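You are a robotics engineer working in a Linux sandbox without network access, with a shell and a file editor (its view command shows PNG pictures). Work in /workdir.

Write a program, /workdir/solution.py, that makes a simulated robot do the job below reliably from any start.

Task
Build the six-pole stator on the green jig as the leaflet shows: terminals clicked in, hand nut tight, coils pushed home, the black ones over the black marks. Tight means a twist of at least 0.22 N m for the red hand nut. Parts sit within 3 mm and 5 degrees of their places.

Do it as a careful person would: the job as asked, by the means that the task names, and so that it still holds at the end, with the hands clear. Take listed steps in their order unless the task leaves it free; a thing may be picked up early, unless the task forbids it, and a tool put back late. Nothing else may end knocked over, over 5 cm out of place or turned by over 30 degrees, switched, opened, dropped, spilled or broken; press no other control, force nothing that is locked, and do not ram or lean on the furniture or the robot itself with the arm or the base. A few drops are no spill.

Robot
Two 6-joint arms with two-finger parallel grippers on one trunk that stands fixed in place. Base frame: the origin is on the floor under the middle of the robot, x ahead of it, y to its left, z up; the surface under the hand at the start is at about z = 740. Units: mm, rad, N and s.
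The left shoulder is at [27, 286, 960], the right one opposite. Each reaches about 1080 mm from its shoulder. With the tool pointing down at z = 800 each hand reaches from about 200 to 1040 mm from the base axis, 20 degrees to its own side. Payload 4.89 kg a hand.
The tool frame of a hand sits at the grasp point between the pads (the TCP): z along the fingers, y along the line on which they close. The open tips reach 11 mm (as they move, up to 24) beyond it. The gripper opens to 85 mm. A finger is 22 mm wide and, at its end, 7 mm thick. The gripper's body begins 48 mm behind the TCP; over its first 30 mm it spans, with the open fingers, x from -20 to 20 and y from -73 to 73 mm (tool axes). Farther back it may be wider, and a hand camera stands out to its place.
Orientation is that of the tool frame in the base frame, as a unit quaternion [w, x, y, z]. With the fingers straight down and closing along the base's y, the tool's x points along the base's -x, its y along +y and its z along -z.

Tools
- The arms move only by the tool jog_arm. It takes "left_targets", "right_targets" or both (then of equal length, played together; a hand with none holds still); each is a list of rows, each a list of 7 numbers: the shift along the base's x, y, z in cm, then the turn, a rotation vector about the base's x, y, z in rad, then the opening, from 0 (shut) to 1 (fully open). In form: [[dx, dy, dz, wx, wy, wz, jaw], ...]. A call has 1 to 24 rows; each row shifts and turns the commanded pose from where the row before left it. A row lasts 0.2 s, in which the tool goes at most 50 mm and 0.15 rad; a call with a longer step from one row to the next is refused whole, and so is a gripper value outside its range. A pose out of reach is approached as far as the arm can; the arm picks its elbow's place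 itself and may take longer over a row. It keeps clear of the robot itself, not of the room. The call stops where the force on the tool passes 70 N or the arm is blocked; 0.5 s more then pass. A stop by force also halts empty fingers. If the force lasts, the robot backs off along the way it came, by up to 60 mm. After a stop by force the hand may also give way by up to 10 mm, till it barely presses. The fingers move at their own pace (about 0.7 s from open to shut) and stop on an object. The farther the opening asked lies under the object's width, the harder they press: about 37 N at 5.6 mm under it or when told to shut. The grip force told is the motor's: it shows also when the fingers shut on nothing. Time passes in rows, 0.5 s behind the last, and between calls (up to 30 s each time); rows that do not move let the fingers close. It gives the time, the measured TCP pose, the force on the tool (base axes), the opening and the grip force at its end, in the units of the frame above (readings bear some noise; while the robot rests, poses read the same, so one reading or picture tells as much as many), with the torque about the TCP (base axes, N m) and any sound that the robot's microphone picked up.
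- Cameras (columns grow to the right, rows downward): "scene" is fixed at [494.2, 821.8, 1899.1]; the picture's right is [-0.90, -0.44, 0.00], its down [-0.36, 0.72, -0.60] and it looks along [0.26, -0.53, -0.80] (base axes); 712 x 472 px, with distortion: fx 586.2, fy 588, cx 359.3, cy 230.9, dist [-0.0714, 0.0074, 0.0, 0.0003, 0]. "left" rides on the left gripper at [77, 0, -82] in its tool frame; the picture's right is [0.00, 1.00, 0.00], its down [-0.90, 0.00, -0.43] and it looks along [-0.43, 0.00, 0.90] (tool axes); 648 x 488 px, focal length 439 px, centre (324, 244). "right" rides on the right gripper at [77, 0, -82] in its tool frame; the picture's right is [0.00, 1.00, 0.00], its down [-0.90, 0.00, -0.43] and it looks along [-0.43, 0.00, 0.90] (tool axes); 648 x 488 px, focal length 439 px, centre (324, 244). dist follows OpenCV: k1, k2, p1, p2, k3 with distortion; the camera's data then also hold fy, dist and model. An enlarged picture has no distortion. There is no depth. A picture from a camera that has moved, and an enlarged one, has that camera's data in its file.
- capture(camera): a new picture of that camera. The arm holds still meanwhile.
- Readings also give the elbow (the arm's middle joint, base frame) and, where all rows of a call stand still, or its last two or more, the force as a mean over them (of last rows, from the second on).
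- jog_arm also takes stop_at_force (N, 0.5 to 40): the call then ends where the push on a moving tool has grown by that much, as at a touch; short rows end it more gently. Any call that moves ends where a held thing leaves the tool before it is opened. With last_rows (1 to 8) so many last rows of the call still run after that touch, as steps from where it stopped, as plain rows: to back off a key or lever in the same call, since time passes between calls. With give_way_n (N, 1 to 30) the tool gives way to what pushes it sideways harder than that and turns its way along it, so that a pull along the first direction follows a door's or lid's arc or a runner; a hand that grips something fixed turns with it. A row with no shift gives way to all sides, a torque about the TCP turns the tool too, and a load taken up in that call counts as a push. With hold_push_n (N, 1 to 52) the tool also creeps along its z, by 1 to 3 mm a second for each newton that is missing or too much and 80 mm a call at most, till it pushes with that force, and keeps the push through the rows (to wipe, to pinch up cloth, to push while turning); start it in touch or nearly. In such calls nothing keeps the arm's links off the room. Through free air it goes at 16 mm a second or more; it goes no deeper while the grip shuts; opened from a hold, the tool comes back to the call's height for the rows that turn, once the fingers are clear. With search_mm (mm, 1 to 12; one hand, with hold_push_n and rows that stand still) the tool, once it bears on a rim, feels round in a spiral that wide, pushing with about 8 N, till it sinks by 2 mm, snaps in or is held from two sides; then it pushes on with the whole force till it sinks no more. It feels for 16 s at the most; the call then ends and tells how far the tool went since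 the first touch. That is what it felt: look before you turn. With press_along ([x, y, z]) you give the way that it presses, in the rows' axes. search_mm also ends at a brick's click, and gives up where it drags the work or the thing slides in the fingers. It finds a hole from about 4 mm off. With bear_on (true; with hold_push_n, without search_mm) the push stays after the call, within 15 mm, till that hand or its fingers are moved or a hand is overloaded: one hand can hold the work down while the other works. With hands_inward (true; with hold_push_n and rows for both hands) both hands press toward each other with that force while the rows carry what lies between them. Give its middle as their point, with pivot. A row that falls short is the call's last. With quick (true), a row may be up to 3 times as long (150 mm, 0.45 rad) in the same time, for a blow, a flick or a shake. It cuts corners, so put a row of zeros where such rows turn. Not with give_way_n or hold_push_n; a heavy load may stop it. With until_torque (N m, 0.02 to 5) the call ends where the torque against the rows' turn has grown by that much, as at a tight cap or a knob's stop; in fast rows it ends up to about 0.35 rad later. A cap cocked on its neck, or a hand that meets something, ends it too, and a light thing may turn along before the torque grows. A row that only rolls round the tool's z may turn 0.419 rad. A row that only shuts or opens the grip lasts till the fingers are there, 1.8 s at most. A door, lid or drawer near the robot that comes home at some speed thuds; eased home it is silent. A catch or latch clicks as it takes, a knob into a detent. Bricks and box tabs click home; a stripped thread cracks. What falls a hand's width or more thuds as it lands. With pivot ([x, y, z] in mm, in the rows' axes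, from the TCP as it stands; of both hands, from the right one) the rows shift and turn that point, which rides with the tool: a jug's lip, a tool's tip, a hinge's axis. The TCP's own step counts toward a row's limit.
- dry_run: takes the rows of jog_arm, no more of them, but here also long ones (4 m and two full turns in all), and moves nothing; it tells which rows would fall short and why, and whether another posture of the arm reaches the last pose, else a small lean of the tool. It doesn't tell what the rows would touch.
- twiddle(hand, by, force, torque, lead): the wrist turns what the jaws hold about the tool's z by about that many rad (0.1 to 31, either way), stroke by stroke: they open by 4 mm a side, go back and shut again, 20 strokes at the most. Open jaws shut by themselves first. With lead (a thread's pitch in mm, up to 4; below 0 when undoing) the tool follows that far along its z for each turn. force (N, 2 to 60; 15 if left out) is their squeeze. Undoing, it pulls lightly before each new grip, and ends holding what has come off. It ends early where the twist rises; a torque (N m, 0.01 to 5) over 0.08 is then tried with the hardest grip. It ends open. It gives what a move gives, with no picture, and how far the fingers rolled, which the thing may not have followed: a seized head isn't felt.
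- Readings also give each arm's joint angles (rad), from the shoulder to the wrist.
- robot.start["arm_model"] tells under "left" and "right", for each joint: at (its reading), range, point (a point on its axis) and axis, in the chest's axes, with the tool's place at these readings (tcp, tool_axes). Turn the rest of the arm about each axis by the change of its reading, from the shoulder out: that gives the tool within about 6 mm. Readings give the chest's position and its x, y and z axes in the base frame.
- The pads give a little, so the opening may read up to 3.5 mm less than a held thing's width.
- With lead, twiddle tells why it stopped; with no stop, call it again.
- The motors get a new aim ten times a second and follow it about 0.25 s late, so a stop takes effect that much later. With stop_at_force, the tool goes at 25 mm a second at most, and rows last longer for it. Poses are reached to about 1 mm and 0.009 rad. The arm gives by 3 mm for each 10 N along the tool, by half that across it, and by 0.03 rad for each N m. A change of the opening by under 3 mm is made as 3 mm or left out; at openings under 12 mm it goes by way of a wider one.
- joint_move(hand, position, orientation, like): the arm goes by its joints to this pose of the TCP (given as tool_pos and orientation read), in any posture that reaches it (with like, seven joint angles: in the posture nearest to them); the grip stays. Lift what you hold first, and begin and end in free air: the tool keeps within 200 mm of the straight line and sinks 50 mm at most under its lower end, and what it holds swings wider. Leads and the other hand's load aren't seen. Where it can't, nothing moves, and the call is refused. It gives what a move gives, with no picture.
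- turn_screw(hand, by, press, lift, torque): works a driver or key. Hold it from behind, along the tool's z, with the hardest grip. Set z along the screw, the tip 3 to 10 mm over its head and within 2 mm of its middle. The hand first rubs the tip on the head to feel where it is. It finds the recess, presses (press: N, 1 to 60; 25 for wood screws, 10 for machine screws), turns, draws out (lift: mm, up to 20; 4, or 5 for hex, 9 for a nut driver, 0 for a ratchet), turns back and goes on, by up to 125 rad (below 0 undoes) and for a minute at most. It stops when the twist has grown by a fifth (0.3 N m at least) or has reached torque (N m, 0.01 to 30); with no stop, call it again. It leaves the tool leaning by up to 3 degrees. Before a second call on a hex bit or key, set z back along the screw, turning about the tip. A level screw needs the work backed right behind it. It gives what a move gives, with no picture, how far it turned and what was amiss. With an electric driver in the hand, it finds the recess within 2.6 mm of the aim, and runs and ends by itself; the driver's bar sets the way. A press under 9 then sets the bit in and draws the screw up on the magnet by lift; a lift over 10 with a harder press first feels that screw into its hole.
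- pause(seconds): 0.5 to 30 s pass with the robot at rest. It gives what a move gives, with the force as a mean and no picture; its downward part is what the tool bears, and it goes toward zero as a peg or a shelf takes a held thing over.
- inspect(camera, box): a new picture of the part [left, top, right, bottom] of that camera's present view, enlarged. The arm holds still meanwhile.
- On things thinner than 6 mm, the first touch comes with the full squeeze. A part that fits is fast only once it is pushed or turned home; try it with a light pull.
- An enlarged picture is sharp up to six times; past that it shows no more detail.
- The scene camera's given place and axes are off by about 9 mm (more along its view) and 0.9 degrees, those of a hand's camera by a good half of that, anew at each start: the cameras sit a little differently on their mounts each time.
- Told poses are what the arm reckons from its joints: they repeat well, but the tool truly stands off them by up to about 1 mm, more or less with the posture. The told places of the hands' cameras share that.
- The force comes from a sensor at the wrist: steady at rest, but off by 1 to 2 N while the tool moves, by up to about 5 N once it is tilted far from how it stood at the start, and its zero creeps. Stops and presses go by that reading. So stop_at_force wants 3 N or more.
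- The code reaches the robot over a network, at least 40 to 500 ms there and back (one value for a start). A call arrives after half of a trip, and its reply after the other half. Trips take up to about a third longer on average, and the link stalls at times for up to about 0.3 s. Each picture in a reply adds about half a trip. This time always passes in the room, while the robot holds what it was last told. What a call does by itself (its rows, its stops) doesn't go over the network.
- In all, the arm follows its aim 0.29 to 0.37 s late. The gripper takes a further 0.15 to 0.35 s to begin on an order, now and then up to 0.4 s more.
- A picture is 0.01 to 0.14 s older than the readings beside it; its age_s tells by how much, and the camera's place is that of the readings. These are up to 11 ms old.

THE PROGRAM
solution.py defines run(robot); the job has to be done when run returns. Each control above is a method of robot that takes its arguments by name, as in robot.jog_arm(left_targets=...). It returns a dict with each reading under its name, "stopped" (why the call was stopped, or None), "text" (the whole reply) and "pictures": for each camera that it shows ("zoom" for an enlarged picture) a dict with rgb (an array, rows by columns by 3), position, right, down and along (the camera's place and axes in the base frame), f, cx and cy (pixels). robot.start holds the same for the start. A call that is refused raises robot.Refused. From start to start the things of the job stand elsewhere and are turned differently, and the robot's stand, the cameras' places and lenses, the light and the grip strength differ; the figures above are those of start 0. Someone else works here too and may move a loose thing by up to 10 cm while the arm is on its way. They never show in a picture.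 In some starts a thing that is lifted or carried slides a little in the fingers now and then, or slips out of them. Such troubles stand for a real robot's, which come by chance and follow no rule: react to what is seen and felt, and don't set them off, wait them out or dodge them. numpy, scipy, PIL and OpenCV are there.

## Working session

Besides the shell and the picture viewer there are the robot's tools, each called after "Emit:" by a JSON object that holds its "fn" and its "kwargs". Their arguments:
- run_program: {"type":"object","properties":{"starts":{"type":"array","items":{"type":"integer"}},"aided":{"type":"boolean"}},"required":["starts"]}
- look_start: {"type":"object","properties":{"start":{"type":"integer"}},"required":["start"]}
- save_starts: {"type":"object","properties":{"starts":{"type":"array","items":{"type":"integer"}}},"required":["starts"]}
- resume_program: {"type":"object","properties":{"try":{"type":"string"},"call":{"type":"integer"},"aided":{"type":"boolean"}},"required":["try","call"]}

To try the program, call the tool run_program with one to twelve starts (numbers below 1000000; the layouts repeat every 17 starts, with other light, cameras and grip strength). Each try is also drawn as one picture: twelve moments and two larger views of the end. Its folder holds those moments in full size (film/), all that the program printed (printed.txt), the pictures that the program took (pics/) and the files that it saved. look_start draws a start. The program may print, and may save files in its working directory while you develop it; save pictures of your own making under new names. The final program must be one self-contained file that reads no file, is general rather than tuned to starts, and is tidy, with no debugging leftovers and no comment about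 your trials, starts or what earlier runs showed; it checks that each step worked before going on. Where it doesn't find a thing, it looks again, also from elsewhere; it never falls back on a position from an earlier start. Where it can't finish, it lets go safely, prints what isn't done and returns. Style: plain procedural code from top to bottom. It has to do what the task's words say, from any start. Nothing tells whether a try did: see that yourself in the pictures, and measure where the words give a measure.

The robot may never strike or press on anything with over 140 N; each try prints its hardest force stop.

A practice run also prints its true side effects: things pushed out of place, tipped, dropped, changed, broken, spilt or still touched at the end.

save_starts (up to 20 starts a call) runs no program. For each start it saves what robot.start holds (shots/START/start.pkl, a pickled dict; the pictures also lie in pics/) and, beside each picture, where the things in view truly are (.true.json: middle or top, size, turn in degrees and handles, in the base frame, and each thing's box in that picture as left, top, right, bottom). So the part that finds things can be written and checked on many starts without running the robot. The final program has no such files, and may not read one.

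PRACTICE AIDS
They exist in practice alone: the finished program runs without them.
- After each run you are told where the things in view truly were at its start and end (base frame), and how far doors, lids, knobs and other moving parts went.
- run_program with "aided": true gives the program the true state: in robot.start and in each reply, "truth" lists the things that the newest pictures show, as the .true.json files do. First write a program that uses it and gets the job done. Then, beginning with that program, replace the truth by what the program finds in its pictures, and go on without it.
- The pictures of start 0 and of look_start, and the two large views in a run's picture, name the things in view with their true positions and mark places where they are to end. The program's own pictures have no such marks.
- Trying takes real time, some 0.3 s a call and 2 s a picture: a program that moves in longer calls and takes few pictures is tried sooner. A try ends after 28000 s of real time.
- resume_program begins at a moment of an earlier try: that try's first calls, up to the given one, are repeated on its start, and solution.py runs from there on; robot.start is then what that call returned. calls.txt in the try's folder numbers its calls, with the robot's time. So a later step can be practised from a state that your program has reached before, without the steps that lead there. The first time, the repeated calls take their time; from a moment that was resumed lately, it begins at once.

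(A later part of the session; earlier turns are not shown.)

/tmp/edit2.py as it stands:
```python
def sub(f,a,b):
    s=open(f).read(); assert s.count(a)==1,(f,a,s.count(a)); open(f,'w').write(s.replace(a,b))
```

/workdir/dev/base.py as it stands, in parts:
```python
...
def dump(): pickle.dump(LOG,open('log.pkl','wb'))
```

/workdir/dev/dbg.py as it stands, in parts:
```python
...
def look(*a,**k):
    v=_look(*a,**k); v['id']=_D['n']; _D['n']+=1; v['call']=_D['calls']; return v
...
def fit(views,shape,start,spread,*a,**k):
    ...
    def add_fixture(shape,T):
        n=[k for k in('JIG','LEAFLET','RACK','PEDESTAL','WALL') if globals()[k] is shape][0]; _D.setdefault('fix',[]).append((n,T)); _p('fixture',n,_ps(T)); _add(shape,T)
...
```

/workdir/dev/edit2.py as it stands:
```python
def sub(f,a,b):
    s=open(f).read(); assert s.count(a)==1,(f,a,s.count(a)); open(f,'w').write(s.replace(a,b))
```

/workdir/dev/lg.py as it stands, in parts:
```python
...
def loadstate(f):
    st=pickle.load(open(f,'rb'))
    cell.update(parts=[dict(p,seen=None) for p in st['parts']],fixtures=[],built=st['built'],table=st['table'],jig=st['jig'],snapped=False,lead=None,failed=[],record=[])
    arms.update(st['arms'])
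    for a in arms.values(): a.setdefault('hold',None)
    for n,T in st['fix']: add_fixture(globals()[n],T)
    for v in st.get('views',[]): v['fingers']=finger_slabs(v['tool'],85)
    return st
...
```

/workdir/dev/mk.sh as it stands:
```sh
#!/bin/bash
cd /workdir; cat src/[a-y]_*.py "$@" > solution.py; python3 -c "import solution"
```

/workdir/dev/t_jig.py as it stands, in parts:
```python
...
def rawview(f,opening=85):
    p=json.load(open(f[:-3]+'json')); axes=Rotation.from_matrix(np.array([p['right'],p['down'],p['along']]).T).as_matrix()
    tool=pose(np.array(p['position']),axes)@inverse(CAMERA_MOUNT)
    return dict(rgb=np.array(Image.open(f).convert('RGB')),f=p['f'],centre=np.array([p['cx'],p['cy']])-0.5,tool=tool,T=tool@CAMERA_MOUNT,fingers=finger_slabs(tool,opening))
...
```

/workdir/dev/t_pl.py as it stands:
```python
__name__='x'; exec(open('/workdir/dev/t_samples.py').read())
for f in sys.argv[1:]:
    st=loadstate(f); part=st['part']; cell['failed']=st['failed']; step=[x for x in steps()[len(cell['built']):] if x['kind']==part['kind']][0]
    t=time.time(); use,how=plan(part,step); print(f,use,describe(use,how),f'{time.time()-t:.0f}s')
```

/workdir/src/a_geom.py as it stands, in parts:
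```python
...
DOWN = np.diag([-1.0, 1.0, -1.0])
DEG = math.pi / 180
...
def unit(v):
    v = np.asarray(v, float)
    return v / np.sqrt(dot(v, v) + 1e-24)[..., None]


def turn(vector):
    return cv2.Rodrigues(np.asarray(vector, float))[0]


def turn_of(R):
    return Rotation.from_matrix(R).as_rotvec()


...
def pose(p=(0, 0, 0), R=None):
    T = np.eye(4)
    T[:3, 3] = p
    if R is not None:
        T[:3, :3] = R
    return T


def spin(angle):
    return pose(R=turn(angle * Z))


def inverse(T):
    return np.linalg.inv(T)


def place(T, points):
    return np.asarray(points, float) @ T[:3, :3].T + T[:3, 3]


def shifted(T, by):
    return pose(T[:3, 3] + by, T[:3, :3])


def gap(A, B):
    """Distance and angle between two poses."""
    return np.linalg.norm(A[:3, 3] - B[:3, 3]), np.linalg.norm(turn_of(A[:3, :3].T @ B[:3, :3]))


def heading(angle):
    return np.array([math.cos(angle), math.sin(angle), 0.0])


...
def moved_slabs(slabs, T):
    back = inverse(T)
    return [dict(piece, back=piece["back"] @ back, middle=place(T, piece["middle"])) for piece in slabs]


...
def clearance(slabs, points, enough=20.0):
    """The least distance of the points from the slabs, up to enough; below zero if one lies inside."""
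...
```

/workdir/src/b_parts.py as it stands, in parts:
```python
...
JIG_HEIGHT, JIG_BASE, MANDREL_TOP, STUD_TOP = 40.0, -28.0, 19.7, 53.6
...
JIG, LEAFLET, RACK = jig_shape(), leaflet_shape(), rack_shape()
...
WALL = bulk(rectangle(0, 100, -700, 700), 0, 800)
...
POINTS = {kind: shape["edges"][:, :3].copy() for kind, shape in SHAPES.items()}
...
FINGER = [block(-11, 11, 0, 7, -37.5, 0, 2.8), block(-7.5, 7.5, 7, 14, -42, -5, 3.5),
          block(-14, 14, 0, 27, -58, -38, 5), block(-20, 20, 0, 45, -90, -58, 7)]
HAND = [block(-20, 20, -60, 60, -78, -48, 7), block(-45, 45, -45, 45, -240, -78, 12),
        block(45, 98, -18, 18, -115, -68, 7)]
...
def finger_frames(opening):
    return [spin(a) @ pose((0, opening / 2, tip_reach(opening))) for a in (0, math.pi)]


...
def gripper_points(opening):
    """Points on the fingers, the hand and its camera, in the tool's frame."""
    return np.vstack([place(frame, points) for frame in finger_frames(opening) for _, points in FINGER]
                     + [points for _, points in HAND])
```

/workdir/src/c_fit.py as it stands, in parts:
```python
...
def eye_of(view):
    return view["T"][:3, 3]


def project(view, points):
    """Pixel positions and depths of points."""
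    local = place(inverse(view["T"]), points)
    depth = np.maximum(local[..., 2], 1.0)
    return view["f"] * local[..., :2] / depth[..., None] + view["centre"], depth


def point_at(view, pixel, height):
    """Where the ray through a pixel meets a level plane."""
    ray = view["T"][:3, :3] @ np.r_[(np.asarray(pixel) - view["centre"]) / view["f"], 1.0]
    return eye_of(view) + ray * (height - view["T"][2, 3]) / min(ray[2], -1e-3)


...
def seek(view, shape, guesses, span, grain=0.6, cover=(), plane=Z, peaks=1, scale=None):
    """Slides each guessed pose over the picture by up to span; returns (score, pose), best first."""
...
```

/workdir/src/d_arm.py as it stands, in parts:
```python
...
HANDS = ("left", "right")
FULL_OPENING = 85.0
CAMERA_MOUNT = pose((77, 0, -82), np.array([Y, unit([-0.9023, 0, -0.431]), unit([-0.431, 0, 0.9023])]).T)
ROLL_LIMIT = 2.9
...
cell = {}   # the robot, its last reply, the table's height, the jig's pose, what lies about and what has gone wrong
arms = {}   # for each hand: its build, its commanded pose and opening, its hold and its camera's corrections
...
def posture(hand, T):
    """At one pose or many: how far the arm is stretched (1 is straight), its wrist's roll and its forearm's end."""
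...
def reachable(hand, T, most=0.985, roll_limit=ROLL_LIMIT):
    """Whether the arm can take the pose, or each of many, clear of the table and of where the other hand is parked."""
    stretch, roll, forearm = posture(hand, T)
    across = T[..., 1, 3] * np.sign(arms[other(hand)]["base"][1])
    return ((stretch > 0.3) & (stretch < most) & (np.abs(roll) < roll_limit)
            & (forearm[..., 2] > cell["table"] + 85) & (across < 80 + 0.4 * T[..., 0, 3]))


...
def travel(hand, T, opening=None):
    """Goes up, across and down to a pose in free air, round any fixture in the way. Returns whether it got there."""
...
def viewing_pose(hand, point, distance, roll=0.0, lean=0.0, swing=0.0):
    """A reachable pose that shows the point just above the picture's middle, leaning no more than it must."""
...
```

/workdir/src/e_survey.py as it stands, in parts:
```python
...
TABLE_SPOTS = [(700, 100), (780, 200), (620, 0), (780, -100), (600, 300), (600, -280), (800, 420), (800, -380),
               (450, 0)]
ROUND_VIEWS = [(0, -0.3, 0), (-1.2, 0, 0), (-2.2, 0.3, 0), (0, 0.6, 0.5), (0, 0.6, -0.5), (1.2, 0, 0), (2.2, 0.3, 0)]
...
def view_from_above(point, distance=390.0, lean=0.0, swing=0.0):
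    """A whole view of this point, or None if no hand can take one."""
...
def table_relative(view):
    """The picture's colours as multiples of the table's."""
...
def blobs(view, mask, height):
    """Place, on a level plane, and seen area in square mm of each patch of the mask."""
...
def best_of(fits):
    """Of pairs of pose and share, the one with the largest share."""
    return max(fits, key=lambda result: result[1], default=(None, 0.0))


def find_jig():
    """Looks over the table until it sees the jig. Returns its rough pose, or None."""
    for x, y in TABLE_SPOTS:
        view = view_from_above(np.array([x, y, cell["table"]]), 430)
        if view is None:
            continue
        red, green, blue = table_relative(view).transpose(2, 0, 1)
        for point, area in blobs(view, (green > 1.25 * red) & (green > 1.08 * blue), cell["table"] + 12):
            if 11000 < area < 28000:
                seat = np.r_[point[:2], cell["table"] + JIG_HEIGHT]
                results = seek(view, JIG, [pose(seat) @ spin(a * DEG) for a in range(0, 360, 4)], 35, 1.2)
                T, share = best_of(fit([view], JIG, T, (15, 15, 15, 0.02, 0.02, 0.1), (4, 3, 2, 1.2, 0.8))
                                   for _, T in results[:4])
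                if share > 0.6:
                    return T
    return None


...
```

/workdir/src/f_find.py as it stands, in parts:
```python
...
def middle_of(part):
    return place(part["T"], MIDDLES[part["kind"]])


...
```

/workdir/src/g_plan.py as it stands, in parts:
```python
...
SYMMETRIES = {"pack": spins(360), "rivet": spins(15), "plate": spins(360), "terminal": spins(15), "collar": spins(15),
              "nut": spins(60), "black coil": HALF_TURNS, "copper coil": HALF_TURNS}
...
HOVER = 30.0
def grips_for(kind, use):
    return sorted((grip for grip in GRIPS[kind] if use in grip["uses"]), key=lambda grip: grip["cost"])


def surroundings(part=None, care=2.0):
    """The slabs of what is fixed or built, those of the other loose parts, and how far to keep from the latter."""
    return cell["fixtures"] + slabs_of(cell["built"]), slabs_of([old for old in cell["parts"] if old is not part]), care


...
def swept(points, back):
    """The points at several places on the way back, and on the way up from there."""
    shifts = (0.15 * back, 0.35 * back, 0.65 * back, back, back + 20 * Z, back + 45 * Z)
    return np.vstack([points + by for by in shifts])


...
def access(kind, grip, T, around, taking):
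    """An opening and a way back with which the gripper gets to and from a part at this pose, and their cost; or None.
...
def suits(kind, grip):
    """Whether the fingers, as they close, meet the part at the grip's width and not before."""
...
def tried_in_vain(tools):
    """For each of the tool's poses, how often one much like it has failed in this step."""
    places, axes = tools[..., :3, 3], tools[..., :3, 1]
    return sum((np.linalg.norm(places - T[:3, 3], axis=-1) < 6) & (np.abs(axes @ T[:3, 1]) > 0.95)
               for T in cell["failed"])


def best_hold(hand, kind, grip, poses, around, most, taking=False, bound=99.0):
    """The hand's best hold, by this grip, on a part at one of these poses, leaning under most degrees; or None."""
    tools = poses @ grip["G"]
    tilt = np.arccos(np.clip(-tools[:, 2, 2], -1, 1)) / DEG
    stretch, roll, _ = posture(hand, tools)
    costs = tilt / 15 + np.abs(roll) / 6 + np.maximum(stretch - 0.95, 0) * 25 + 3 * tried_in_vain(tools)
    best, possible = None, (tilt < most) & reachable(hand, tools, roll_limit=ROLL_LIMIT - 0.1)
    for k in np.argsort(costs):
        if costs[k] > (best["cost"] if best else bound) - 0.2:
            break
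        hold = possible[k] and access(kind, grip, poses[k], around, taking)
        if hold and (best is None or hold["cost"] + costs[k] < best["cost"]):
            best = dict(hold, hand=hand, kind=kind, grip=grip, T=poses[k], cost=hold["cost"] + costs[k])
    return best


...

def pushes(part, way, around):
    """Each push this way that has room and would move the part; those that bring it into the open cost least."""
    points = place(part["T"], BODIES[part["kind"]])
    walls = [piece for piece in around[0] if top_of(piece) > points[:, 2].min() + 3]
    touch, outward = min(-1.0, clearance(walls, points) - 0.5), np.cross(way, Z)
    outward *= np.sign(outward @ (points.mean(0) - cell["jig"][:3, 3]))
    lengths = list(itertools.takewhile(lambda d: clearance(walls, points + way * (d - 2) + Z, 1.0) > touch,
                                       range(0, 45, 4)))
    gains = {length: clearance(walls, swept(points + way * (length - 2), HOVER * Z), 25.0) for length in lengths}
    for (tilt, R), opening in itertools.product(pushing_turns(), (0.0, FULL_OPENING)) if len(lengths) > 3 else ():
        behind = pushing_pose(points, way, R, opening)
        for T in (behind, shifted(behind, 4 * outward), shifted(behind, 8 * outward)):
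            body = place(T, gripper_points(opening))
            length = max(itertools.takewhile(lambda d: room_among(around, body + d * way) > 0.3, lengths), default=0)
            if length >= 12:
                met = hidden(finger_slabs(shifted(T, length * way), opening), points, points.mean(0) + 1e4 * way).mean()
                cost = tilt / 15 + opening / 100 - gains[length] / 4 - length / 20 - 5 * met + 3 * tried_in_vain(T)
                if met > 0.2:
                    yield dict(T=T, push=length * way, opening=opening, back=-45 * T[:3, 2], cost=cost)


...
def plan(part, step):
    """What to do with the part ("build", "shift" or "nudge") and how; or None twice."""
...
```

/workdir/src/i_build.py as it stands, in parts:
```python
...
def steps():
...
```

View /tmp/m1.png

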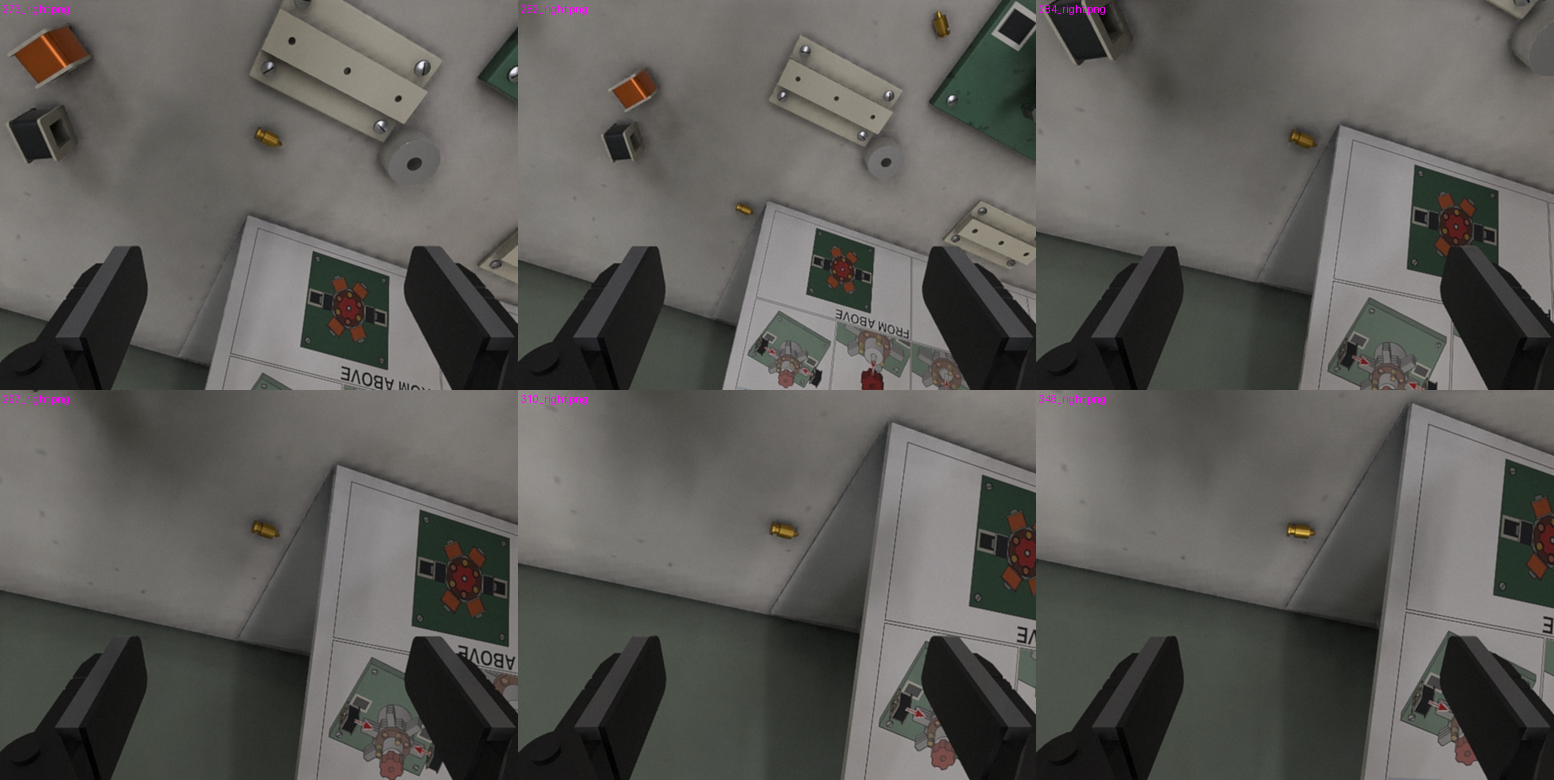

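```bash
cd /workdir && cat dev/t_samples.py | head -30; cat > /tmp/t.py <<'E'
exec(open('/workdir/dev/lg.py').read())
st=loadstate('/workdir/runs/028_start22/pl/0246.pkl'); part=st['part']; kind=part['kind']
np.set_printoptions(precision=2,suppress=True)
print([(n,T[:3,3].round(),round(math.atan2(T[1,0],T[0,0])/DEG)) for n,T in st['fix']])
print(part['T'])
around=surroundings(part)
import collections
C=collections.Counter()
for grip in grips_for(kind,'shift'):
    if not suits(kind,grip): C['nosuit']+=1; continue
    for hand in HANDS:
        for P in part['T']@SYMMETRIES[kind]:
            tool=P@grip['G']; tilt=math.degrees(math.acos(min(1,-tool[2,2])))
            if tilt>67: continue
            s,r,fa=posture(hand,tool)
            ok=reachable(hand,tool,roll_limit=ROLL_LIMIT-0.1)
            a=access(kind,grip,P,around,True)
            if a and (s<1.02): print(hand,grip['width'],f'tilt{tilt:.0f} s{s:.3f} roll{r:.2f} fz{fa[2]-740:.0f}',tool[:3,2],ok)
            elif ok: 
                pts=place(tool,gripper_points(grip['width']+6))
                C[(hand,grip['width'],round(tilt),round(float(clearance(around[0],pts)),0),round(float(pts[:,2].min()-cell['table']),0))]+=1
print(sorted(C.items(),key=str)[:60])
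E
python3 /tmp/t.py
```

```text
exec(open('/workdir/dev/lg.py').read())
np.set_printoptions(precision=1,suppress=True,linewidth=170)
def describe(use,how):
    if use in('build','shift'):
        h=how[0]; T=h['T']@h['grip']['G']
        return f"{h['hand']} w{h['grip']['width']} o{h['opening']} tilt{math.degrees(math.acos(min(1,-T[2,2]))):.0f} cost{h['cost']:.1f} back{h.get('back')}"
    if use=='nudge': return f"{how['hand']} o{how['opening']} tilt{math.degrees(math.acos(min(1,-how['T'][2,2]))):.0f} push {how['push']} cost{how['cost']:.1f} met{how.get('met',0):.2f}"
    return ''
if __name__=='__main__':
  for f in sorted(glob.glob('/workdir/dev/poses/*.pkl')):
    s,n=f[:-4].split('_')[-2:]
    if len(sys.argv)>1 and f'{s}:{n}' not in sys.argv[1:]: continue
    st=loadstate(f'/workdir/runs/014_start{s}/stray/d{n}.pkl'); kind=st['kind']; T=pickle.load(open(f,'rb'))
    T,rise=settled(kind,T); part=dict(kind=kind,T=T,rise=rise,share=1); rel=place(inverse(cell['jig']),middle_of(part))
    if math.hypot(*rel[:2])>125: continue
    step=[x for x in steps()[len(cell['built']):] if x['kind']==kind][0]
    t=time.time(); use,how=plan(part,step)
    print(f"{s}:{n} {kind} r{math.hypot(*rel[:2]):.0f} a{math.degrees(math.atan2(rel[1],rel[0]))%60:.0f} z{rel[2]:.0f} up{T[2,:3]} ->",use,describe(use,how),f'{time.time()-t:.0f}s',flush=True)
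[('JIG', array([721., 151., 781.]), -90), ('LEAFLET', array([933., 205., 741.]), 4), ('RACK', array([826.,   1., 740.]), 0), ('RACK', array([881., 236., 741.]), 0), ('WALL', array([1146.,  151.,  741.]), 0), ('PEDESTAL', array([721., 481., 741.]), 0), ('PEDESTAL', array([840., 396., 741.]), 0), ('PEDESTAL', array([690., 336., 741.]), 0), ('PEDESTAL', array([ 754., -210.,  741.]), 0)]
[[ -0.    -1.    -0.03 966.19]
 [  0.     0.03  -1.   -11.6 ]
 [  1.     0.     0.   745.52]
 [  0.     0.     0.     1.  ]]Traceback (most recent call last):
  File "/tmp/t.py", line 13, in <module>
    tool=P@grip['G']; tilt=math.degrees(math.acos(min(1,-tool[2,2])))
                                        ~~~~~~~~~^^^^^^^^^^^^^^^^^^^
ValueError: math domain error
```

```bash
cd /workdir && sed -i 's/math.acos(min(1,-tool\[2,2\]))/math.acos(max(-1,min(1,-tool[2,2])))/' /tmp/t.py && python3 /tmp/t.py | tail -n +6 | cut -c1-1500
```

```text
right 8.8 tilt58 s0.995 roll1.72 fz140 [ 0.02  0.85 -0.53] False
right 8.8 tilt40 s1.006 roll1.75 fz202 [ 0.02  0.64 -0.77] False
right 8.8 tilt50 s0.997 roll1.73 fz170 [ 0.02  0.77 -0.64] False
right 8.8 tilt58 s0.993 roll1.71 fz140 [ 0.02  0.85 -0.53] False
right 8.8 tilt40 s1.005 roll1.74 fz202 [ 0.02  0.64 -0.77] False
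right 8.8 tilt50 s0.995 roll1.72 fz170 [ 0.02  0.77 -0.64] False
right 8.8 tilt30 s1.020 roll-1.37 fz228 [ 0.01  0.5  -0.87] False
right 8.8 tilt30 s1.020 roll1.78 fz228 [ 0.01  0.5  -0.87] False
right 8.8 tilt45 s1.001 roll1.74 fz186 [ 0.02  0.71 -0.71] False
[(('left', 19.0, 25, -10.0, -5.0), 1), (('left', 19.0, 25, -10.0, -6.0), 1), (('left', 19.0, 28, -10.0, 2.0), 1), (('left', 19.0, 30, -10.0, -3.0), 6), (('left', 19.0, 30, -10.0, -6.0), 3), (('left', 19.0, 30, -10.0, -7.0), 3), (('left', 19.0, 30, -10.0, 0.0), 3), (('left', 19.0, 30, -10.0, 1.0), 3), (('left', 19.0, 32, -10.0, -7.0), 1), (('left', 19.0, 35, -10.0, -10.0), 2), (('left', 19.0, 35, -10.0, -9.0), 1), (('left', 19.0, 35, -10.0, 1.0), 1), (('left', 19.0, 35, -10.0, 2.0), 1), (('left', 19.0, 40, -10.0, -9.0), 2), (('left', 19.0, 40, -10.0, 1.0), 2), (('left', 19.0, 40, -10.0, 2.0), 1), (('left', 19.0, 43, -10.0, 1.0), 1), (('left', 19.0, 45, -10.0, -10.0), 3), (('left', 19.0, 45, -10.0, -11.0), 3), (('left', 19.0, 45, -10.0, -5.0), 6), (('left', 19.0, 45, -10.0, 0.0), 3), (('left', 19.0, 45, -10.0, 1.0), 3), (('left', 19.0, 47, -10.0, -12.0), 1), (('left', 19.0, 50, -10.0, -20.0), 1), (('left', 19.0, 50, -10.0, -6.0), 2), (('left', 19.0, 50, -9.0, -21.0), 1), (('left', 19.0, 50, -9.0, -22.0), 1), (('left', 8.8, 30, -2.0, -5.0), 2), (('left', 8.8, 30, -2.0, -6.0), 2), (('left', 8.8, 30, -6.0, -5.0), 2), (('left', 8.8, 30, -6.0, -6.0), 2), (('left', 8.8, 30, 10.0, -6.0), 2), (('left', 8.8, 30, 11.0, -5.0), 2), (('left', 8.8, 30, 16.0, -5.0), 2), (('left', 8.8, 30, 16.0, -6.0), 2), (('left', 8.8, 30, 4.0, -6.0), 2), (('left', 8.8, 30, 5.0, -5.0), 2), (('left', 8.8, 31, 1.0, -6.0), 2), (('left', 8.8, 31, 3.0, -6.0), 2), (('left', 8.8, 31, 8.0, -6.0), 2), (('left', 8.8, 
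```

```bash
cd /workdir && cat > /tmp/t.py <<'E'
exec(open('/workdir/dev/lg.py').read())
st=loadstate('/workdir/runs/028_start22/pl/0246.pkl'); part=st['part']; kind=part['kind']
np.set_printoptions(precision=2,suppress=True)
print({k:v for k,v in arms['right'].items() if k in('span','offset','wrist','length','base')})
around=surroundings(part)
for grip in grips_for(kind,'shift'):
    if not suits(kind,grip) or grip['width']!=19: continue
    for hand in ['right']:
        for P in part['T']@SYMMETRIES[kind]:
            tool=P@grip['G']; tilt=math.degrees(math.acos(max(-1,min(1,-tool[2,2]))))
            pts=place(tool,gripper_points(grip['width']+6))
            if tilt>67 or pts[:,2].min()<cell['table']+0.3 or tool[0,2]<0: continue
            s,r,fa=posture(hand,tool)
            if abs(r)<2.8: 
                worst=min(range(0,len(pts),1),key=lambda i:0) 
                print(f'tilt{tilt:.0f} s{s:.3f} roll{r:.2f}',f'clear {clearance(around[0],pts):.1f} low{pts[:,2].min()-cell["table"]:.1f}',[round(clearance(around[0],place(tool,np.vstack([place(fr,p) for fr in finger_frames(25)]))),1) for _,p in FINGER],[round(clearance(around[0],place(tool,p)),1) for _,p in HAND])
L=[T for n,T in st['fix'] if n=='LEAFLET'][0]; print(place(L,[[0,-210,0],[148,-210,257]]))
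E
python3 /tmp/t.py | sort -u | head -40
```

```text
 [1094.02    3.93  997.93]]
[[ 946.31   -5.07  740.92]
tilt0 s1.071 roll0.31 clear -9.9 low1.7 [np.float64(-3.8), np.float64(-9.9), np.float64(-6.8), np.float64(-3.4)] [np.float64(3.3), np.float64(-2.1), 20.0]
tilt0 s1.072 roll0.31 clear -10.0 low2.7 [np.float64(-3.8), np.float64(-10.0), np.float64(-6.3), np.float64(-2.9)] [np.float64(3.8), np.float64(-1.6), 20.0]
tilt0 s1.080 roll0.31 clear -12.8 low2.7 [np.float64(-3.5), np.float64(-9.8), np.float64(-12.8), np.float64(-9.4)] [np.float64(-2.7), np.float64(-8.0), 20.0]
tilt0 s1.080 roll0.31 clear -13.3 low1.7 [np.float64(-3.5), np.float64(-9.8), np.float64(-13.3), np.float64(-9.9)] [np.float64(-3.2), np.float64(-8.5), 20.0]
tilt0 s1.088 roll0.31 clear -19.3 low2.7 [np.float64(-2.8), np.float64(-9.5), np.float64(-19.3), np.float64(-15.9)] [np.float64(-9.1), np.float64(-14.5), 20.0]
tilt0 s1.088 roll0.31 clear -19.8 low1.7 [np.float64(-2.8), np.float64(-9.5), np.float64(-19.8), np.float64(-16.4)] [np.float64(-9.6), np.float64(-15.0), 20.0]
tilt10 s1.039 roll0.32 clear -13.4 low1.7 [np.float64(-3.0), np.float64(-9.5), np.float64(-13.4), np.float64(-6.5)] [np.float64(2.2), np.float64(3.6), 20.0]
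tilt10 s1.040 roll0.32 clear -14.3 low1.3 [np.float64(-3.0), np.float64(-9.5), np.float64(-14.3), np.float64(-7.4)] [np.float64(1.3), np.float64(2.7), 20.0]
tilt10 s1.041 roll0.31 clear -15.1 low1.2 [np.float64(-2.8), np.float64(-9.5), np.float64(-15.1), np.float64(-8.2)] [np.float64(0.5), np.float64(1.8), 20.0]
tilt13 s1.024 roll0.32 clear -10.1 low2.2 [np.float64(-3.0), np.float64(-9.5), np.float64(-10.1), np.float64(-2.2)] [np.float64(7.0), np.float64(10.4), 20.0]
tilt15 s1.014 roll0.32 clear -9.8 low1.9 [np.float64(-3.2), np.float64(-9.8), np.float64(-8.4), np.float64(0.1)] [np.float64(9.7), np.float64(14.5), 20.0]
tilt15 s1.015 roll0.32 clear -9.8 low0.9 [np.float64(-3.2), np.float64(-9.8), np.float64(-9.1), np.float64(-0.6)] [np.float64(9.0), np.float64(13.8), 20.0]
tilt2 s1.060 roll0.31 clear -10.0 low2.2 [np.float64(-3.8), np.float64(-10.0), np.float64(-4.6), np.float64(-0.5)] [np.float64(6.7), np.float64(2.6), 20.0]
tilt20 s0.993 roll0.32 clear -9.8 low2.2 [np.float64(-3.2), np.float64(-9.8), np.float64(-4.7), np.float64(5.4)] [np.float64(15.8), 20.0, 20.0]
tilt20 s0.994 roll0.32 clear -9.8 low1.7 [np.float64(-3.2), np.float64(-9.8), np.float64(-5.6), np.float64(4.5)] [np.float64(14.9), 20.0, 20.0]
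tilt25 s0.974 roll0.31 clear -9.8 low1.3 [np.float64(-3.2), np.float64(-9.8), np.float64(-2.7), np.float64(8.8)] [np.float64(19.9), 20.0, 20.0]
tilt25 s0.975 roll0.31 clear -9.8 low1.2 [np.float64(-3.2), np.float64(-9.8), np.float64(-3.6), np.float64(8.0)] [np.float64(19.1), 20.0, 20.0]
tilt25 s0.976 roll0.31 clear -9.7 low1.3 [np.float64(-3.2), np.float64(-9.7), np.float64(-4.3), np.float64(7.2)] [np.float64(18.4), 20.0, 20.0]
tilt28 s0.962 roll0.31 clear -9.8 low1.7 [np.float64(-3.2), np.float64(-9.8), np.float64(0.4), np.float64(12.7)] [20.0, 20.0, 20.0]
tilt30 s0.955 roll0.31 clear -9.8 low1.2 [np.float64(-3.2), np.float64(-9.8), np.float64(1.8), np.float64(14.7)] [20.0, 20.0, 20.0]
tilt30 s0.956 roll0.31 clear -9.8 low0.3 [np.float64(-3.2), np.float64(-9.8), np.float64(1.0), np.float64(13.8)] [20.0, 20.0, 20.0]
tilt35 s0.940 roll0.30 clear -9.8 low1.6 [np.float64(-3.2), np.float64(-9.8), np.float64(5.3), np.float64(19.4)] [20.0, 20.0, np.float64(15.5)]
tilt35 s0.941 roll0.30 clear -9.8 low1.3 [np.float64(-3.4), np.float64(-9.8), np.float64(4.4), np.float64(18.5)] [20.0, 20.0, np.float64(15.3)]
tilt40 s0.930 roll0.29 clear -9.8 low1.1 [np.float64(-3.5), np.float64(-9.8), np.float64(6.8), 20.0] [20.0, 20.0, np.float64(4.8)]
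tilt40 s0.931 roll0.29 clear -9.8 low1.3 [np.float64(-3.2), np.float64(-9.8), np.float64(6.1), 20.0] [20.0, 20.0, np.float64(5.6)]
tilt40 s0.932 roll0.29 clear -9.8 low1.6 [np.float64(-3.2), np.float64(-9.8), np.float64(5.5), 20.0] [20.0, 20.0, np.float64(6.4)]
tilt43 s0.923 roll0.28 clear -9.8 low1.3 [np.float64(-3.5), np.float64(-9.8), np.float64(9.5), 20.0] [20.0, 20.0, np.float64(1.5)]
tilt45 s0.919 roll0.27 clear -10.0 low0.7 [np.float64(-3.5), np.float64(-10.0), np.float64(10.6), 20.0] [20.0, 20.0, np.float64(-2.9)]
tilt5 s1.044 roll0.32 clear -10.0 low0.3 [np.float64(-3.8), np.float64(-10.0), np.float64(-2.7), np.float64(2.4)] [np.float64(10.2), np.float64(8.2), 20.0]
tilt5 s1.063 roll0.31 clear -15.6 low3.0 [np.float64(-3.0), np.float64(-9.5), np.float64(-15.6), np.float64(-10.4)] [np.float64(-2.7), np.float64(-4.7), 20.0]
tilt5 s1.063 roll0.31 clear -16.4 low2.2 [np.float64(-3.0), np.float64(-9.5), np.float64(-16.4), np.float64(-11.3)] [np.float64(-3.5), np.float64(-5.5), 20.0]
{'base': array([  59.9, -420. ,  960.1]), 'span': np.float64(816.9799034835231), 'offset': np.float64(133.99373), 'wrist': np.float64(100.01546999999995), 'length': np.float64(242.08857000000003)}
```

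```bash
cd /workdir && cat > /tmp/e.py <<'E'
exec(open('/workdir/dev/edit2.py').read())
f='src/e_survey.py'
s=open(f).read()
a=s.index('def find_jig():')
s=s[:a]+'''def rough_jig(view):
    """The jig's rough pose, maybe a half turn off, if a whole view shows it; or None."""
    red, green, blue = table_relative(view).transpose(2, 0, 1)
    for point, area in blobs(view, (green > 1.25 * red) & (green > 1.08 * blue), cell["table"] + 12):
        if 11000 < area < 28000:
            seat = np.r_[point[:2], cell["table"] + JIG_HEIGHT]
            results = seek(view, JIG, [pose(seat) @ spin(a * DEG) for a in range(0, 360, 4)], 35, 1.2)
            T, share = best_of(fit([view], JIG, T, (15, 15, 15, 0.02, 0.02, 0.1), (4, 3, 2, 1.2, 0.8))
                               for _, T in results[:4])
            if share > 0.6:
                return pose(point_at(view, project(view, T[:3, 3])[0], seat[2]), T[:3, :3])
    return None


def jig_in(view, rough):
    """The jig's pose as a close view shows it, and how well. The camera may be nearer or farther than it is told."""
    sight = unit(rough[:3, 3] - eye_of(view))
    guesses = [shifted(rough, along * sight) @ spin(a * DEG) for along in range(-24, 25, 8) for a in (-3, 0, 3)]
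    return best_of(fit([view], JIG, T, (15, 15, 15, 0.03, 0.03, 0.05), (3, 2, 1.2, 0.7, 0.4, 0.3))
                   for _, T in seek(view, JIG, guesses, 25)[:3])


def views_round(hand, point):
    """Close views of the jig at this point from several sides."""
    poses = [viewing_pose(hand, point, 260, *angles) for angles in ROUND_VIEWS]
    poses = [T for T in poses if T is not None and place(T, (0, 0, 11))[2] > cell["table"] + JIG_HEIGHT + 85]
    return [look(hand, point, 80) for T in poses if travel(hand, T, FULL_OPENING)]


def calibrate(hand, rough):
    """Looks at the jig from several sides and works out where the camera sits. Returns the jig's pose or None."""
    views = views_round(hand, place(rough, (0, 0, -5)))
    either_way = [([jig_in(view, jig) for view in views], jig) for jig in (rough, rough @ spin(math.pi))]
    fits, jig = max(either_way, key=lambda way: sum(share for _, share in way[0]))
    seen = [(view["tool"], inverse(view["T"]) @ T) for view, (T, share) in zip(views, fits) if share > 0.6]
    if len(seen) < 4:
        return None

    def unpack(x):
        return pose(x[:3], turn(x[3:6])), jig @ pose(x[6:9], turn(x[9:12]))

    def misses(x):
        mount, T = unpack(x)
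        errors = [inverse(T) @ tool @ CAMERA_MOUNT @ mount @ in_camera for tool, in_camera in seen]
        errors = [np.r_[E[:3, 3], 150 * turn_of(E[:3, :3])] / 0.2 for E in errors]
        return np.concatenate(errors + [x[:3] / 6, x[3:6] / 0.01])

    solved = least_squares(misses, np.zeros(12), loss="soft_l1")
    solved = least_squares(misses, solved.x, loss="cauchy", f_scale=2.0)
    arms[hand]["mount"], T = unpack(solved.x)
    return T


def locate_jig():
    """Looks over the table until it has found the jig and both arms agree on its place. Returns whether they do."""
    for x, y in TABLE_SPOTS:
        view = view_from_above(np.array([x, y, cell["table"]]), 430)
        rough = view and rough_jig(view)
        by_right = None if rough is None else calibrate("right", rough)
        by_left = None if by_right is None else calibrate("left", by_right)
        if by_left is not None and gap(by_left, by_right)[0] < 8 and gap(by_left, by_right)[1] < 3 * DEG:
            cell["jig"] = pose(by_left[:3, 3]) @ spin(math.atan2(by_left[1, 0], by_left[0, 0]))
            cell["table"] = by_left[2, 3] - JIG_HEIGHT
            arms["right"]["shift"] = (by_left - by_right)[:3, 3]
            return True
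    return False
'''
open(f,'w').write(s)
E
python3 /tmp/e.py && cat > dev/t_jig2.py <<'E'
import sys; A=sys.argv[1:]; __name__='x'
exec(open('/workdir/dev/t_jig.py').read())
for run in A:
    fs=[f for f in sorted(glob.glob(run+'/pics/*.png'),key=lambda f:int(f.split('/')[-1].split('_')[0])) if '/000' not in f]
    rough=rough_jig(rawview(fs[0])); vs=[]
    for f in fs[1:]:
        if 'zoom' not in f: break
        vs.append(rawview(f))
    t=time.process_time()
    a=np.array([jig_in(v,rough)[1] for v in vs]); b=np.array([jig_in(v,rough@spin(math.pi))[1] for v in vs])
    print(run,len(vs),rough[:3,3].round(),f'min {a.min():.2f} mean {a.mean():.2f} other {b.mean():.2f} least margin {(a-b).min():.2f} cpu{time.process_time()-t:.0f}',flush=True)
E
(python3 dev/t_jig2.py runs/028_start* runs/015_start* > /tmp/j1.txt &  python3 dev/t_jig2.py runs/016_start* runs/023_start* > /tmp/j2.txt; wait); cat /tmp/j1.txt /tmp/j2.txt | cut -c6-; python3 - <<'E'
import pickle,glob,numpy as np
for f in sorted(glob.glob('/workdir/runs/028*/st/00.pkl'))+sorted(glob.glob('/workdir/runs/015*/st/00.pkl')):
    st=pickle.load(open(f,'rb')); print(st['arms']['right']['shift'].round(1),[st['arms'][h]['mount'][:3,3].round() for h in('left','right')],round(st['table'],1))
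E
```

```text
028_start17 14 [812.  98. 780.] min 0.88 mean 0.94 other 0.85 least margin 0.07 cpu9
028_start18 14 [674.   3. 780.] min 0.93 mean 0.96 other 0.87 least margin 0.07 cpu7
028_start19 14 [716.  52. 780.] min 0.92 mean 0.96 other 0.86 least margin 0.08 cpu7
028_start20 14 [664.  -2. 780.] min 0.91 mean 0.96 other 0.86 least margin 0.08 cpu7
028_start21 7 [718.  49. 780.] min 0.92 mean 0.94 other 0.85 least margin 0.08 cpu4
028_start22 14 [722. 149. 780.] min 0.87 mean 0.94 other 0.85 least margin 0.06 cpu9
028_start23 14 [778. -10. 780.] min 0.89 mean 0.95 other 0.86 least margin 0.07 cpu8
028_start24 14 [821. 191. 780.] min 0.86 mean 0.93 other 0.84 least margin 0.06 cpu8
028_start25 14 [772. 105. 780.] min 0.79 mean 0.91 other 0.82 least margin 0.07 cpu9
015_start10 14 [816. 153. 780.] min 0.91 mean 0.96 other 0.87 least margin 0.07 cpu7
015_start11 14 [721. 205. 780.] min 0.83 mean 0.94 other 0.85 least margin 0.07 cpu8
015_start12 14 [773. 105. 780.] min 0.88 mean 0.95 other 0.85 least margin 0.08 cpu7
015_start13 14 [680.  47. 780.] min 0.91 mean 0.95 other 0.86 least margin 0.07 cpu8
015_start14 14 [667.  41. 780.] min 0.92 mean 0.96 other 0.86 least margin 0.07 cpu7
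015_start15 14 [770. 148. 780.] min 0.88 mean 0.95 other 0.86 least margin 0.08 cpu8
015_start16 14 [668.  41. 780.] min 0.90 mean 0.94 other 0.85 least margin 0.07 cpu8
015_start7 14 [816. 206. 780.] min 0.90 mean 0.95 other 0.86 least margin 0.07 cpu7
015_start8 14 [764. 102. 780.] min 0.90 mean 0.96 other 0.87 least margin 0.07 cpu7
015_start9 14 [618. 151. 780.] min 0.90 mean 0.94 other 0.85 least margin 0.07 cpu7
016_start0 14 [818. 106. 780.] min 0.91 mean 0.94 other 0.85 least margin 0.08 cpu9
016_start1 14 [667.  -2. 780.] min 0.88 mean 0.94 other 0.85 least margin 0.08 cpu8
016_start12 14 [773. 105. 780.] min 0.89 mean 0.95 other 0.85 least margin 0.08 cpu7
016_start2 14 [726.  49. 780.] min 0.89 mean 0.92 other 0.84 least margin 0.07 cpu7
016_start3 14 [674.  -2. 780.] min 0.87 mean 0.93 other 0.84 least margin 0.07 cpu8
016_start4 14 [721.  50. 780.] min 0.90 mean 0.94 other 0.85 least margin 0.07 cpu8
016_start5 14 [720. 150. 780.] min 0.89 mean 0.95 other 0.87 least margin 0.05 cpu8
016_start6 14 [766.  -4. 780.] min 0.92 mean 0.95 other 0.86 least margin 0.08 cpu7
023_start0 14 [818. 106. 780.] min 0.91 mean 0.94 other 0.85 least margin 0.07 cpu7
023_start1 14 [667.  -2. 780.] min 0.89 mean 0.94 other 0.85 least margin 0.07 cpu7
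023_start15 14 [770. 148. 780.] min 0.88 mean 0.95 other 0.86 least margin 0.07 cpu7
023_start16 14 [668.  41. 780.] min 0.88 mean 0.94 other 0.85 least margin 0.08 cpu7
023_start2 14 [726.  49. 780.] min 0.87 mean 0.92 other 0.83 least margin 0.07 cpu7
023_start3 14 [674.  -2. 780.] min 0.87 mean 0.94 other 0.84 least margin 0.08 cpu7
023_start4 14 [721.  50. 780.] min 0.90 mean 0.94 other 0.85 least margin 0.07 cpu7
023_start5 14 [720. 150. 780.] min 0.88 mean 0.95 other 0.86 least margin 0.07 cpu7
023_start6 14 [766.  -4. 780.] min 0.92 mean 0.95 other 0.86 least margin 0.08 cpu8
[-1.6 -0.3  0.8] [array([ 0.,  6., -6.]), array([-5.,  4., 10.])] 740.9
[0.3 1.2 1. ] [array([-3.,  1., -0.]), array([-5., -1.,  2.])] 741.1
[-1.1  0.6  0.3] [array([1., 1., 4.]), array([ 3.,  5., -2.])] 740.6
[-1.6  0.9 -0.4] [array([6., 3., 2.]), array([4., 1., 3.])] 740.7
[-0.5  1.3  0.9] [array([ 1., -3.,  3.]), array([-6.,  4.,  4.])] 741.1
[ 0.5  0.1 -0.2] [array([ 0., -3., 13.]), array([2., 2., 3.])] 740.8
[ 2.1 -1.   1.1] [array([  3.,   1., -12.]), array([-4.,  0.,  2.])] 741.4
[-0.9 -0.4  0.9] [array([-1.,  3.,  8.]), array([-2.,  4., -5.])] 741.2
[ 1.9 -1.4  1.1] [array([-3.,  6.,  4.]), array([-3.,  1., -1.])] 741.5
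[-0.1 -1.1  0.8] [array([-0.,  2.,  5.]), array([-0.,  1., -7.])] 741.0
[-0.7 -1.7  0.9] [array([-3.,  1., -2.]), array([-2., -3., -2.])] 740.8
[-0.9 -0.2  1.3] [array([ 1., -5., -8.]), array([ 3., -0.,  2.])] 741.4
[0.7 0.9 0.2] [array([ 5., -1.,  9.]), array([ 4., -3.,  8.])] 740.7
[-0.9  1.7  0.9] [array([ 1., -0., -1.]), array([-3.,  2.,  1.])] 740.9
[0.5 1.  1.1] [array([ 4., -5.,  9.]), array([ 2., -2.,  1.])] 741.1
[-0.8 -1.   1. ] [array([-4.,  4., -1.]), array([ 1.,  1., -9.])] 740.4
[-0.6  1.   0.8] [array([ 0.,  4., -2.]), array([0., 2., 3.])] 741.2
[-0.9  0.6  0.5] [array([ 0.,  0., -5.]), array([ 3.,  8., -1.])] 740.7
```

```bash
cd /workdir && cat > dev/t_moved.py <<'E'
import sys; A=sys.argv[1:]; __name__='x'
exec(open('/workdir/dev/t_samples.py').read())
import os
os.makedirs('/workdir/dev/hard',exist_ok=True)
best_nudge=lambda part:None
for run in A:
    st=loadstate(run+'/st/00.pkl'); name=run.split('/')[-1]; rng=np.random.default_rng(abs(hash(name))%1000 if 0 else int(name.split('start')[1]))
    if not any(n=='WALL' for n,_ in st['fix']): st['fix'].append(('WALL',pose(np.r_[cell['jig'][:2,3]+(425,0),cell['table']]))); add_fixture(WALL,st['fix'][-1][1])
    parts=[p for p in cell['parts'] if p['share']>0.6]; S=steps(); n=0; hard=0
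    for part0 in parts:
        kind=part0['kind']
        if kind in('pack','plate'): continue
        k=[i for i,s in enumerate(S) if s['kind']==kind][0]
        cell['built']=[dict(kind=s['kind'],T=cell['jig']@s['seat'],step=s) for s in S[:k]]
        gone={s['kind'] for s in S[:k]}
        for rep in range(8):
            mid=middle_of(part0); d=rng.uniform(30,100)*heading(rng.uniform(0,6.3))
            T=pose(mid+d)@spin(rng.uniform(-0.6,0.6))@pose(-mid)@part0['T']
            T=shifted(T,(cell['table']-place(T,POINTS[kind])[:,2].min())*Z)
            part=dict(kind=kind,T=T,rise=0,share=1)
            cell['parts']=[p for p in parts if p is not part0 and p['kind'] not in gone]+[part]
            fixed,loose,_=surroundings(part)
            gapf=clearance(fixed+loose,place(T,POINTS[kind]))
            if gapf<5: continue
            n+=1
            if gapf>19.9 and max(reachable(h,pose(middle_of(part)+20*Z,DOWN),0.97) for h in HANDS): continue
            use,how=plan(part,S[k])
            if use is None:
                hard+=1; f=f'/workdir/dev/hard/{name}_{n}.pkl'
                pickle.dump(dict(part=part,jig=cell['jig'],table=cell['table'],built=cell['built'],parts=cell['parts'][:-1],fix=st['fix'],arms=arms,failed=[]),open(f,'wb'))
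                near=min(st['fix'],key=lambda x:clearance(moved_slabs(globals()[x[0]]['slabs'],x[1]),place(T,POINTS[kind]),60))[0]
                print(' ',f.split('/')[-1],kind,middle_of(part).round(),f'gap {gapf:.0f} {near} stretch',round(min(posture(h,pose(middle_of(part)+20*Z,DOWN))[0] for h in HANDS),3),flush=True)
    print(name,n,hard,flush=True)
E
rm -rf dev/hard; (timeout 560 python3 dev/t_moved.py runs/028_start1[789] runs/028_start2[02345] > /tmp/j1.txt 2>&1 & timeout 560 python3 dev/t_moved.py runs/015_start* > /tmp/j2.txt 2>&1; wait); cat /tmp/j1.txt /tmp/j2.txt
```

```text
  028_start17_43.pkl black coil [1121. -166.  754.] gap 20 JIG stretch 1.205
  028_start17_46.pkl black coil [1105. -107.  754.] gap 20 JIG stretch 1.205
  028_start17_47.pkl black coil [1112. -175.  754.] gap 20 JIG stretch 1.192
  028_start17_49.pkl black coil [1118. -134.  754.] gap 20 JIG stretch 1.212
  028_start17_50.pkl black coil [1093.  -83.  754.] gap 20 LEAFLET stretch 1.2
028_start17 87 5
028_start18 80 0
028_start19 86 0
028_start20 97 0
028_start22 84 0
  028_start23_43.pkl nut [1136. -359.  751.] gap 20 WALL stretch 1.188
028_start23 85 1
028_start24 89 0
028_start25 72 0
  015_start10_53.pkl terminal [1033.   86.  746.] gap 7 LEAFLET stretch 1.128
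  015_start10_56.pkl terminal [1030.  -14.  746.] gap 10 LEAFLET stretch 1.156
015_start10 77 2
015_start11 76 0
015_start12 78 0
015_start13 86 0
015_start14 83 0
015_start15 82 0
015_start16 85 0
015_start7 84 0
015_start8 89 0
015_start9 85 0
```

```bash
cd /workdir && cat > /tmp/e.py <<'E'
exec(open('/workdir/dev/edit2.py').read())
f='src/g_plan.py'
sub(f,'''    costs = tilt / 15 + np.abs(roll) / 6 + np.maximum(stretch - 0.95, 0) * 25 + 3 * tried_in_vain(tools)
    best, possible = None, (tilt < most) & reachable(hand, tools, roll_limit=ROLL_LIMIT - 0.1)
''','''    failures = tried_in_vain(tools)
    costs = tilt / 15 + np.abs(roll) / 6 + np.maximum(stretch - 0.95, 0) * 25 + 3 * failures
    possible = (tilt < most) & reachable(hand, tools, roll_limit=ROLL_LIMIT - 0.1) & (failures * taking < 3)
    best = None
''')
sub(f,'''def pushes(part, way, around):
    """Each push this way that has room and would move the part; those that bring it into the open cost least."""
''','''def handiness(points, walls):
    """How good a place this is for a part with these points: in the open, and within easy reach."""
    stretch = min(posture(hand, pose(points.mean(0) + 20 * Z, DOWN))[0] for hand in HANDS)
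    return clearance(walls, swept(points, HOVER * Z), 25.0) / 4 - 60 * max(0.0, stretch - 0.95)


def pushes(part, way, around):
    """Each push this way that has room and would move the part; those that bring it to a handy place cost least."""
''')
sub(f,'''    gains = {length: clearance(walls, swept(points + way * (length - 2), HOVER * Z), 25.0) for length in lengths}
''','''    gains = {length: handiness(points + way * (length - 2), walls) for length in lengths}
''')
sub(f,'''opening / 100 - gains[length] / 4 - length / 20''','''opening / 100 - gains[length] - length / 20''')
E
python3 /tmp/e.py && dev/mk.sh dev/dbg.py && (python3 dev/t_pl.py runs/028_start22/pl/0246.pkl runs/028_start22/pl/0257.pkl runs/028_start22/pl/0291.pkl > /tmp/j1.txt 2>&1 & python3 dev/t_pl.py dev/hard/015_start10_5[36].pkl dev/hard/028_start17_50.pkl > /tmp/j2.txt 2>&1; wait); cat /tmp/j1.txt /tmp/j2.txt; cat dev/res.sh
```

```text
runs/028_start22/pl/0246.pkl nudge right o0.0 tilt35 push [-42.5 -11.4   0. ] cost-5.4 met0.00 71s
runs/028_start22/pl/0257.pkl nudge right o0.0 tilt47 push [-38.1 -22.    0. ] cost-1.0 met0.00 66s
runs/028_start22/pl/0291.pkl nudge right o0.0 tilt47 push [17. 17.  0.] cost12.1 met0.00 56s
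dev/hard/015_start10_53.pkl nudge left o0.0 tilt47 push [ 0. 44.  0.] cost4.8 met0.00 59s
dev/hard/015_start10_56.pkl nudge right o0.0 tilt47 push [ -0. -44.   0.] cost6.0 met0.00 88s
dev/hard/028_start17_50.pkl None  143s
#!/bin/bash
# res.sh RUN STEP [UNTIL] [extra.py...]: solution.py that resumes before that step; prints the call number
cd /workdir; python3 - "$@" <<'P'
import sys,pickle,base64
b=open(f'runs/{sys.argv[1]}/st/{int(sys.argv[2]):02d}.pkl','rb').read()
open('/tmp/res.py','w').write(f"\nimport base64\nRESUME=base64.b64decode('{base64.b64encode(b).decode()}')\nUNTIL={sys.argv[3] if len(sys.argv)>3 else 99}\n")
print('call',pickle.loads(b)['calls'])
P
dev/mk.sh dev/dbg.py /tmp/res.py "${@:4}"
```

```bash
cd /workdir && dev/res.sh 028_start22 7 10
```

```text
call 222
```

Emit:
{"fn": "resume_program", "kwargs": {"try": "028_start22", "call": 222, "aided": true}}

```text
start 22: the program ran to its end; ended at 1108 s after 219 calls; force stops 0; side effects: none; picture: runs/029_start22/film.png
truly, at the start (base frame, mm): lamination pack middle [690.0, 335.0, 756.0], turned -78.0 degrees; lamination pack middle [720.0, 480.0, 756.0], turned -110.0 degrees; lamination pack middle [840.0, 395.0, 756.0], turned -82.0 degrees; copper rivet middle [747.0, -5.0, 752.0], turned -129.0 degrees; copper rivet middle [612.0, 204.0, 752.0], turned 101.0 degrees; copper rivet middle [829.0, 126.0, 752.0], turned 1.0 degrees; copper coil middle [590.0, 39.0, 754.0], turned 23.0 degrees; copper coil middle [889.0, -151.0, 754.0], turned 53.0 degrees; black coil middle [665.0, -82.0, 754.0], turned -24.0 degrees; copper coil middle [856.0, -269.0, 754.0], turned -5.0 degrees; copper coil middle [599.0, 253.0, 754.0], turned -123.0 degrees; black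 coil middle [939.0, -148.0, 754.0], turned -59.0 degrees; terminal plate middle [753.0, -211.0, 757.0], turned -79.0 degrees; clamp collar middle [853.0, 67.0, 750.0], turned -12.0 degrees; brass terminal middle [705.0, -10.0, 744.0], turned 146.0 degrees; brass terminal middle [742.0, 43.0, 744.0], turned -124.0 degrees
truly, at the end (base frame, mm): lamination pack middle [720.0, 150.0, 791.0], turned -90.0 degrees; lamination pack middle [720.0, 150.0, 782.0], turned -90.0 degrees; lamination pack middle [720.0, 150.0, 787.0], turned -90.0 degrees; copper rivet middle [709.0, 132.0, 786.0], turned -67.0 degrees; copper rivet middle [741.0, 149.0, 786.0], turned 92.0 degrees; copper rivet middle [710.0, 168.0, 786.0], turned -14.0 degrees; copper coil middle [590.0, 39.0, 754.0], turned 23.0 degrees; copper coil middle [889.0, -151.0, 754.0], turned 53.0 degrees; black coil middle [665.0, -82.0, 754.0], turned -24.0 degrees; copper coil middle [856.0, -269.0, 754.0], turned -5.0 degrees; copper coil middle [599.0, 253.0, 754.0], turned -123.0 degrees; black coil middle [939.0, -148.0, 754.0], turned -59.0 degrees; terminal plate middle [719.0, 150.0, 797.0], turned -92.0 degrees; clamp collar middle [853.0, 67.0, 750.0], turned -12.0 degrees; brass terminal middle [731.0, 168.0, 804.0], turned -150.0 degrees; brass terminal middle [698.0, 150.0, 804.0], turned 151.0 degrees
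The stator is built.
```

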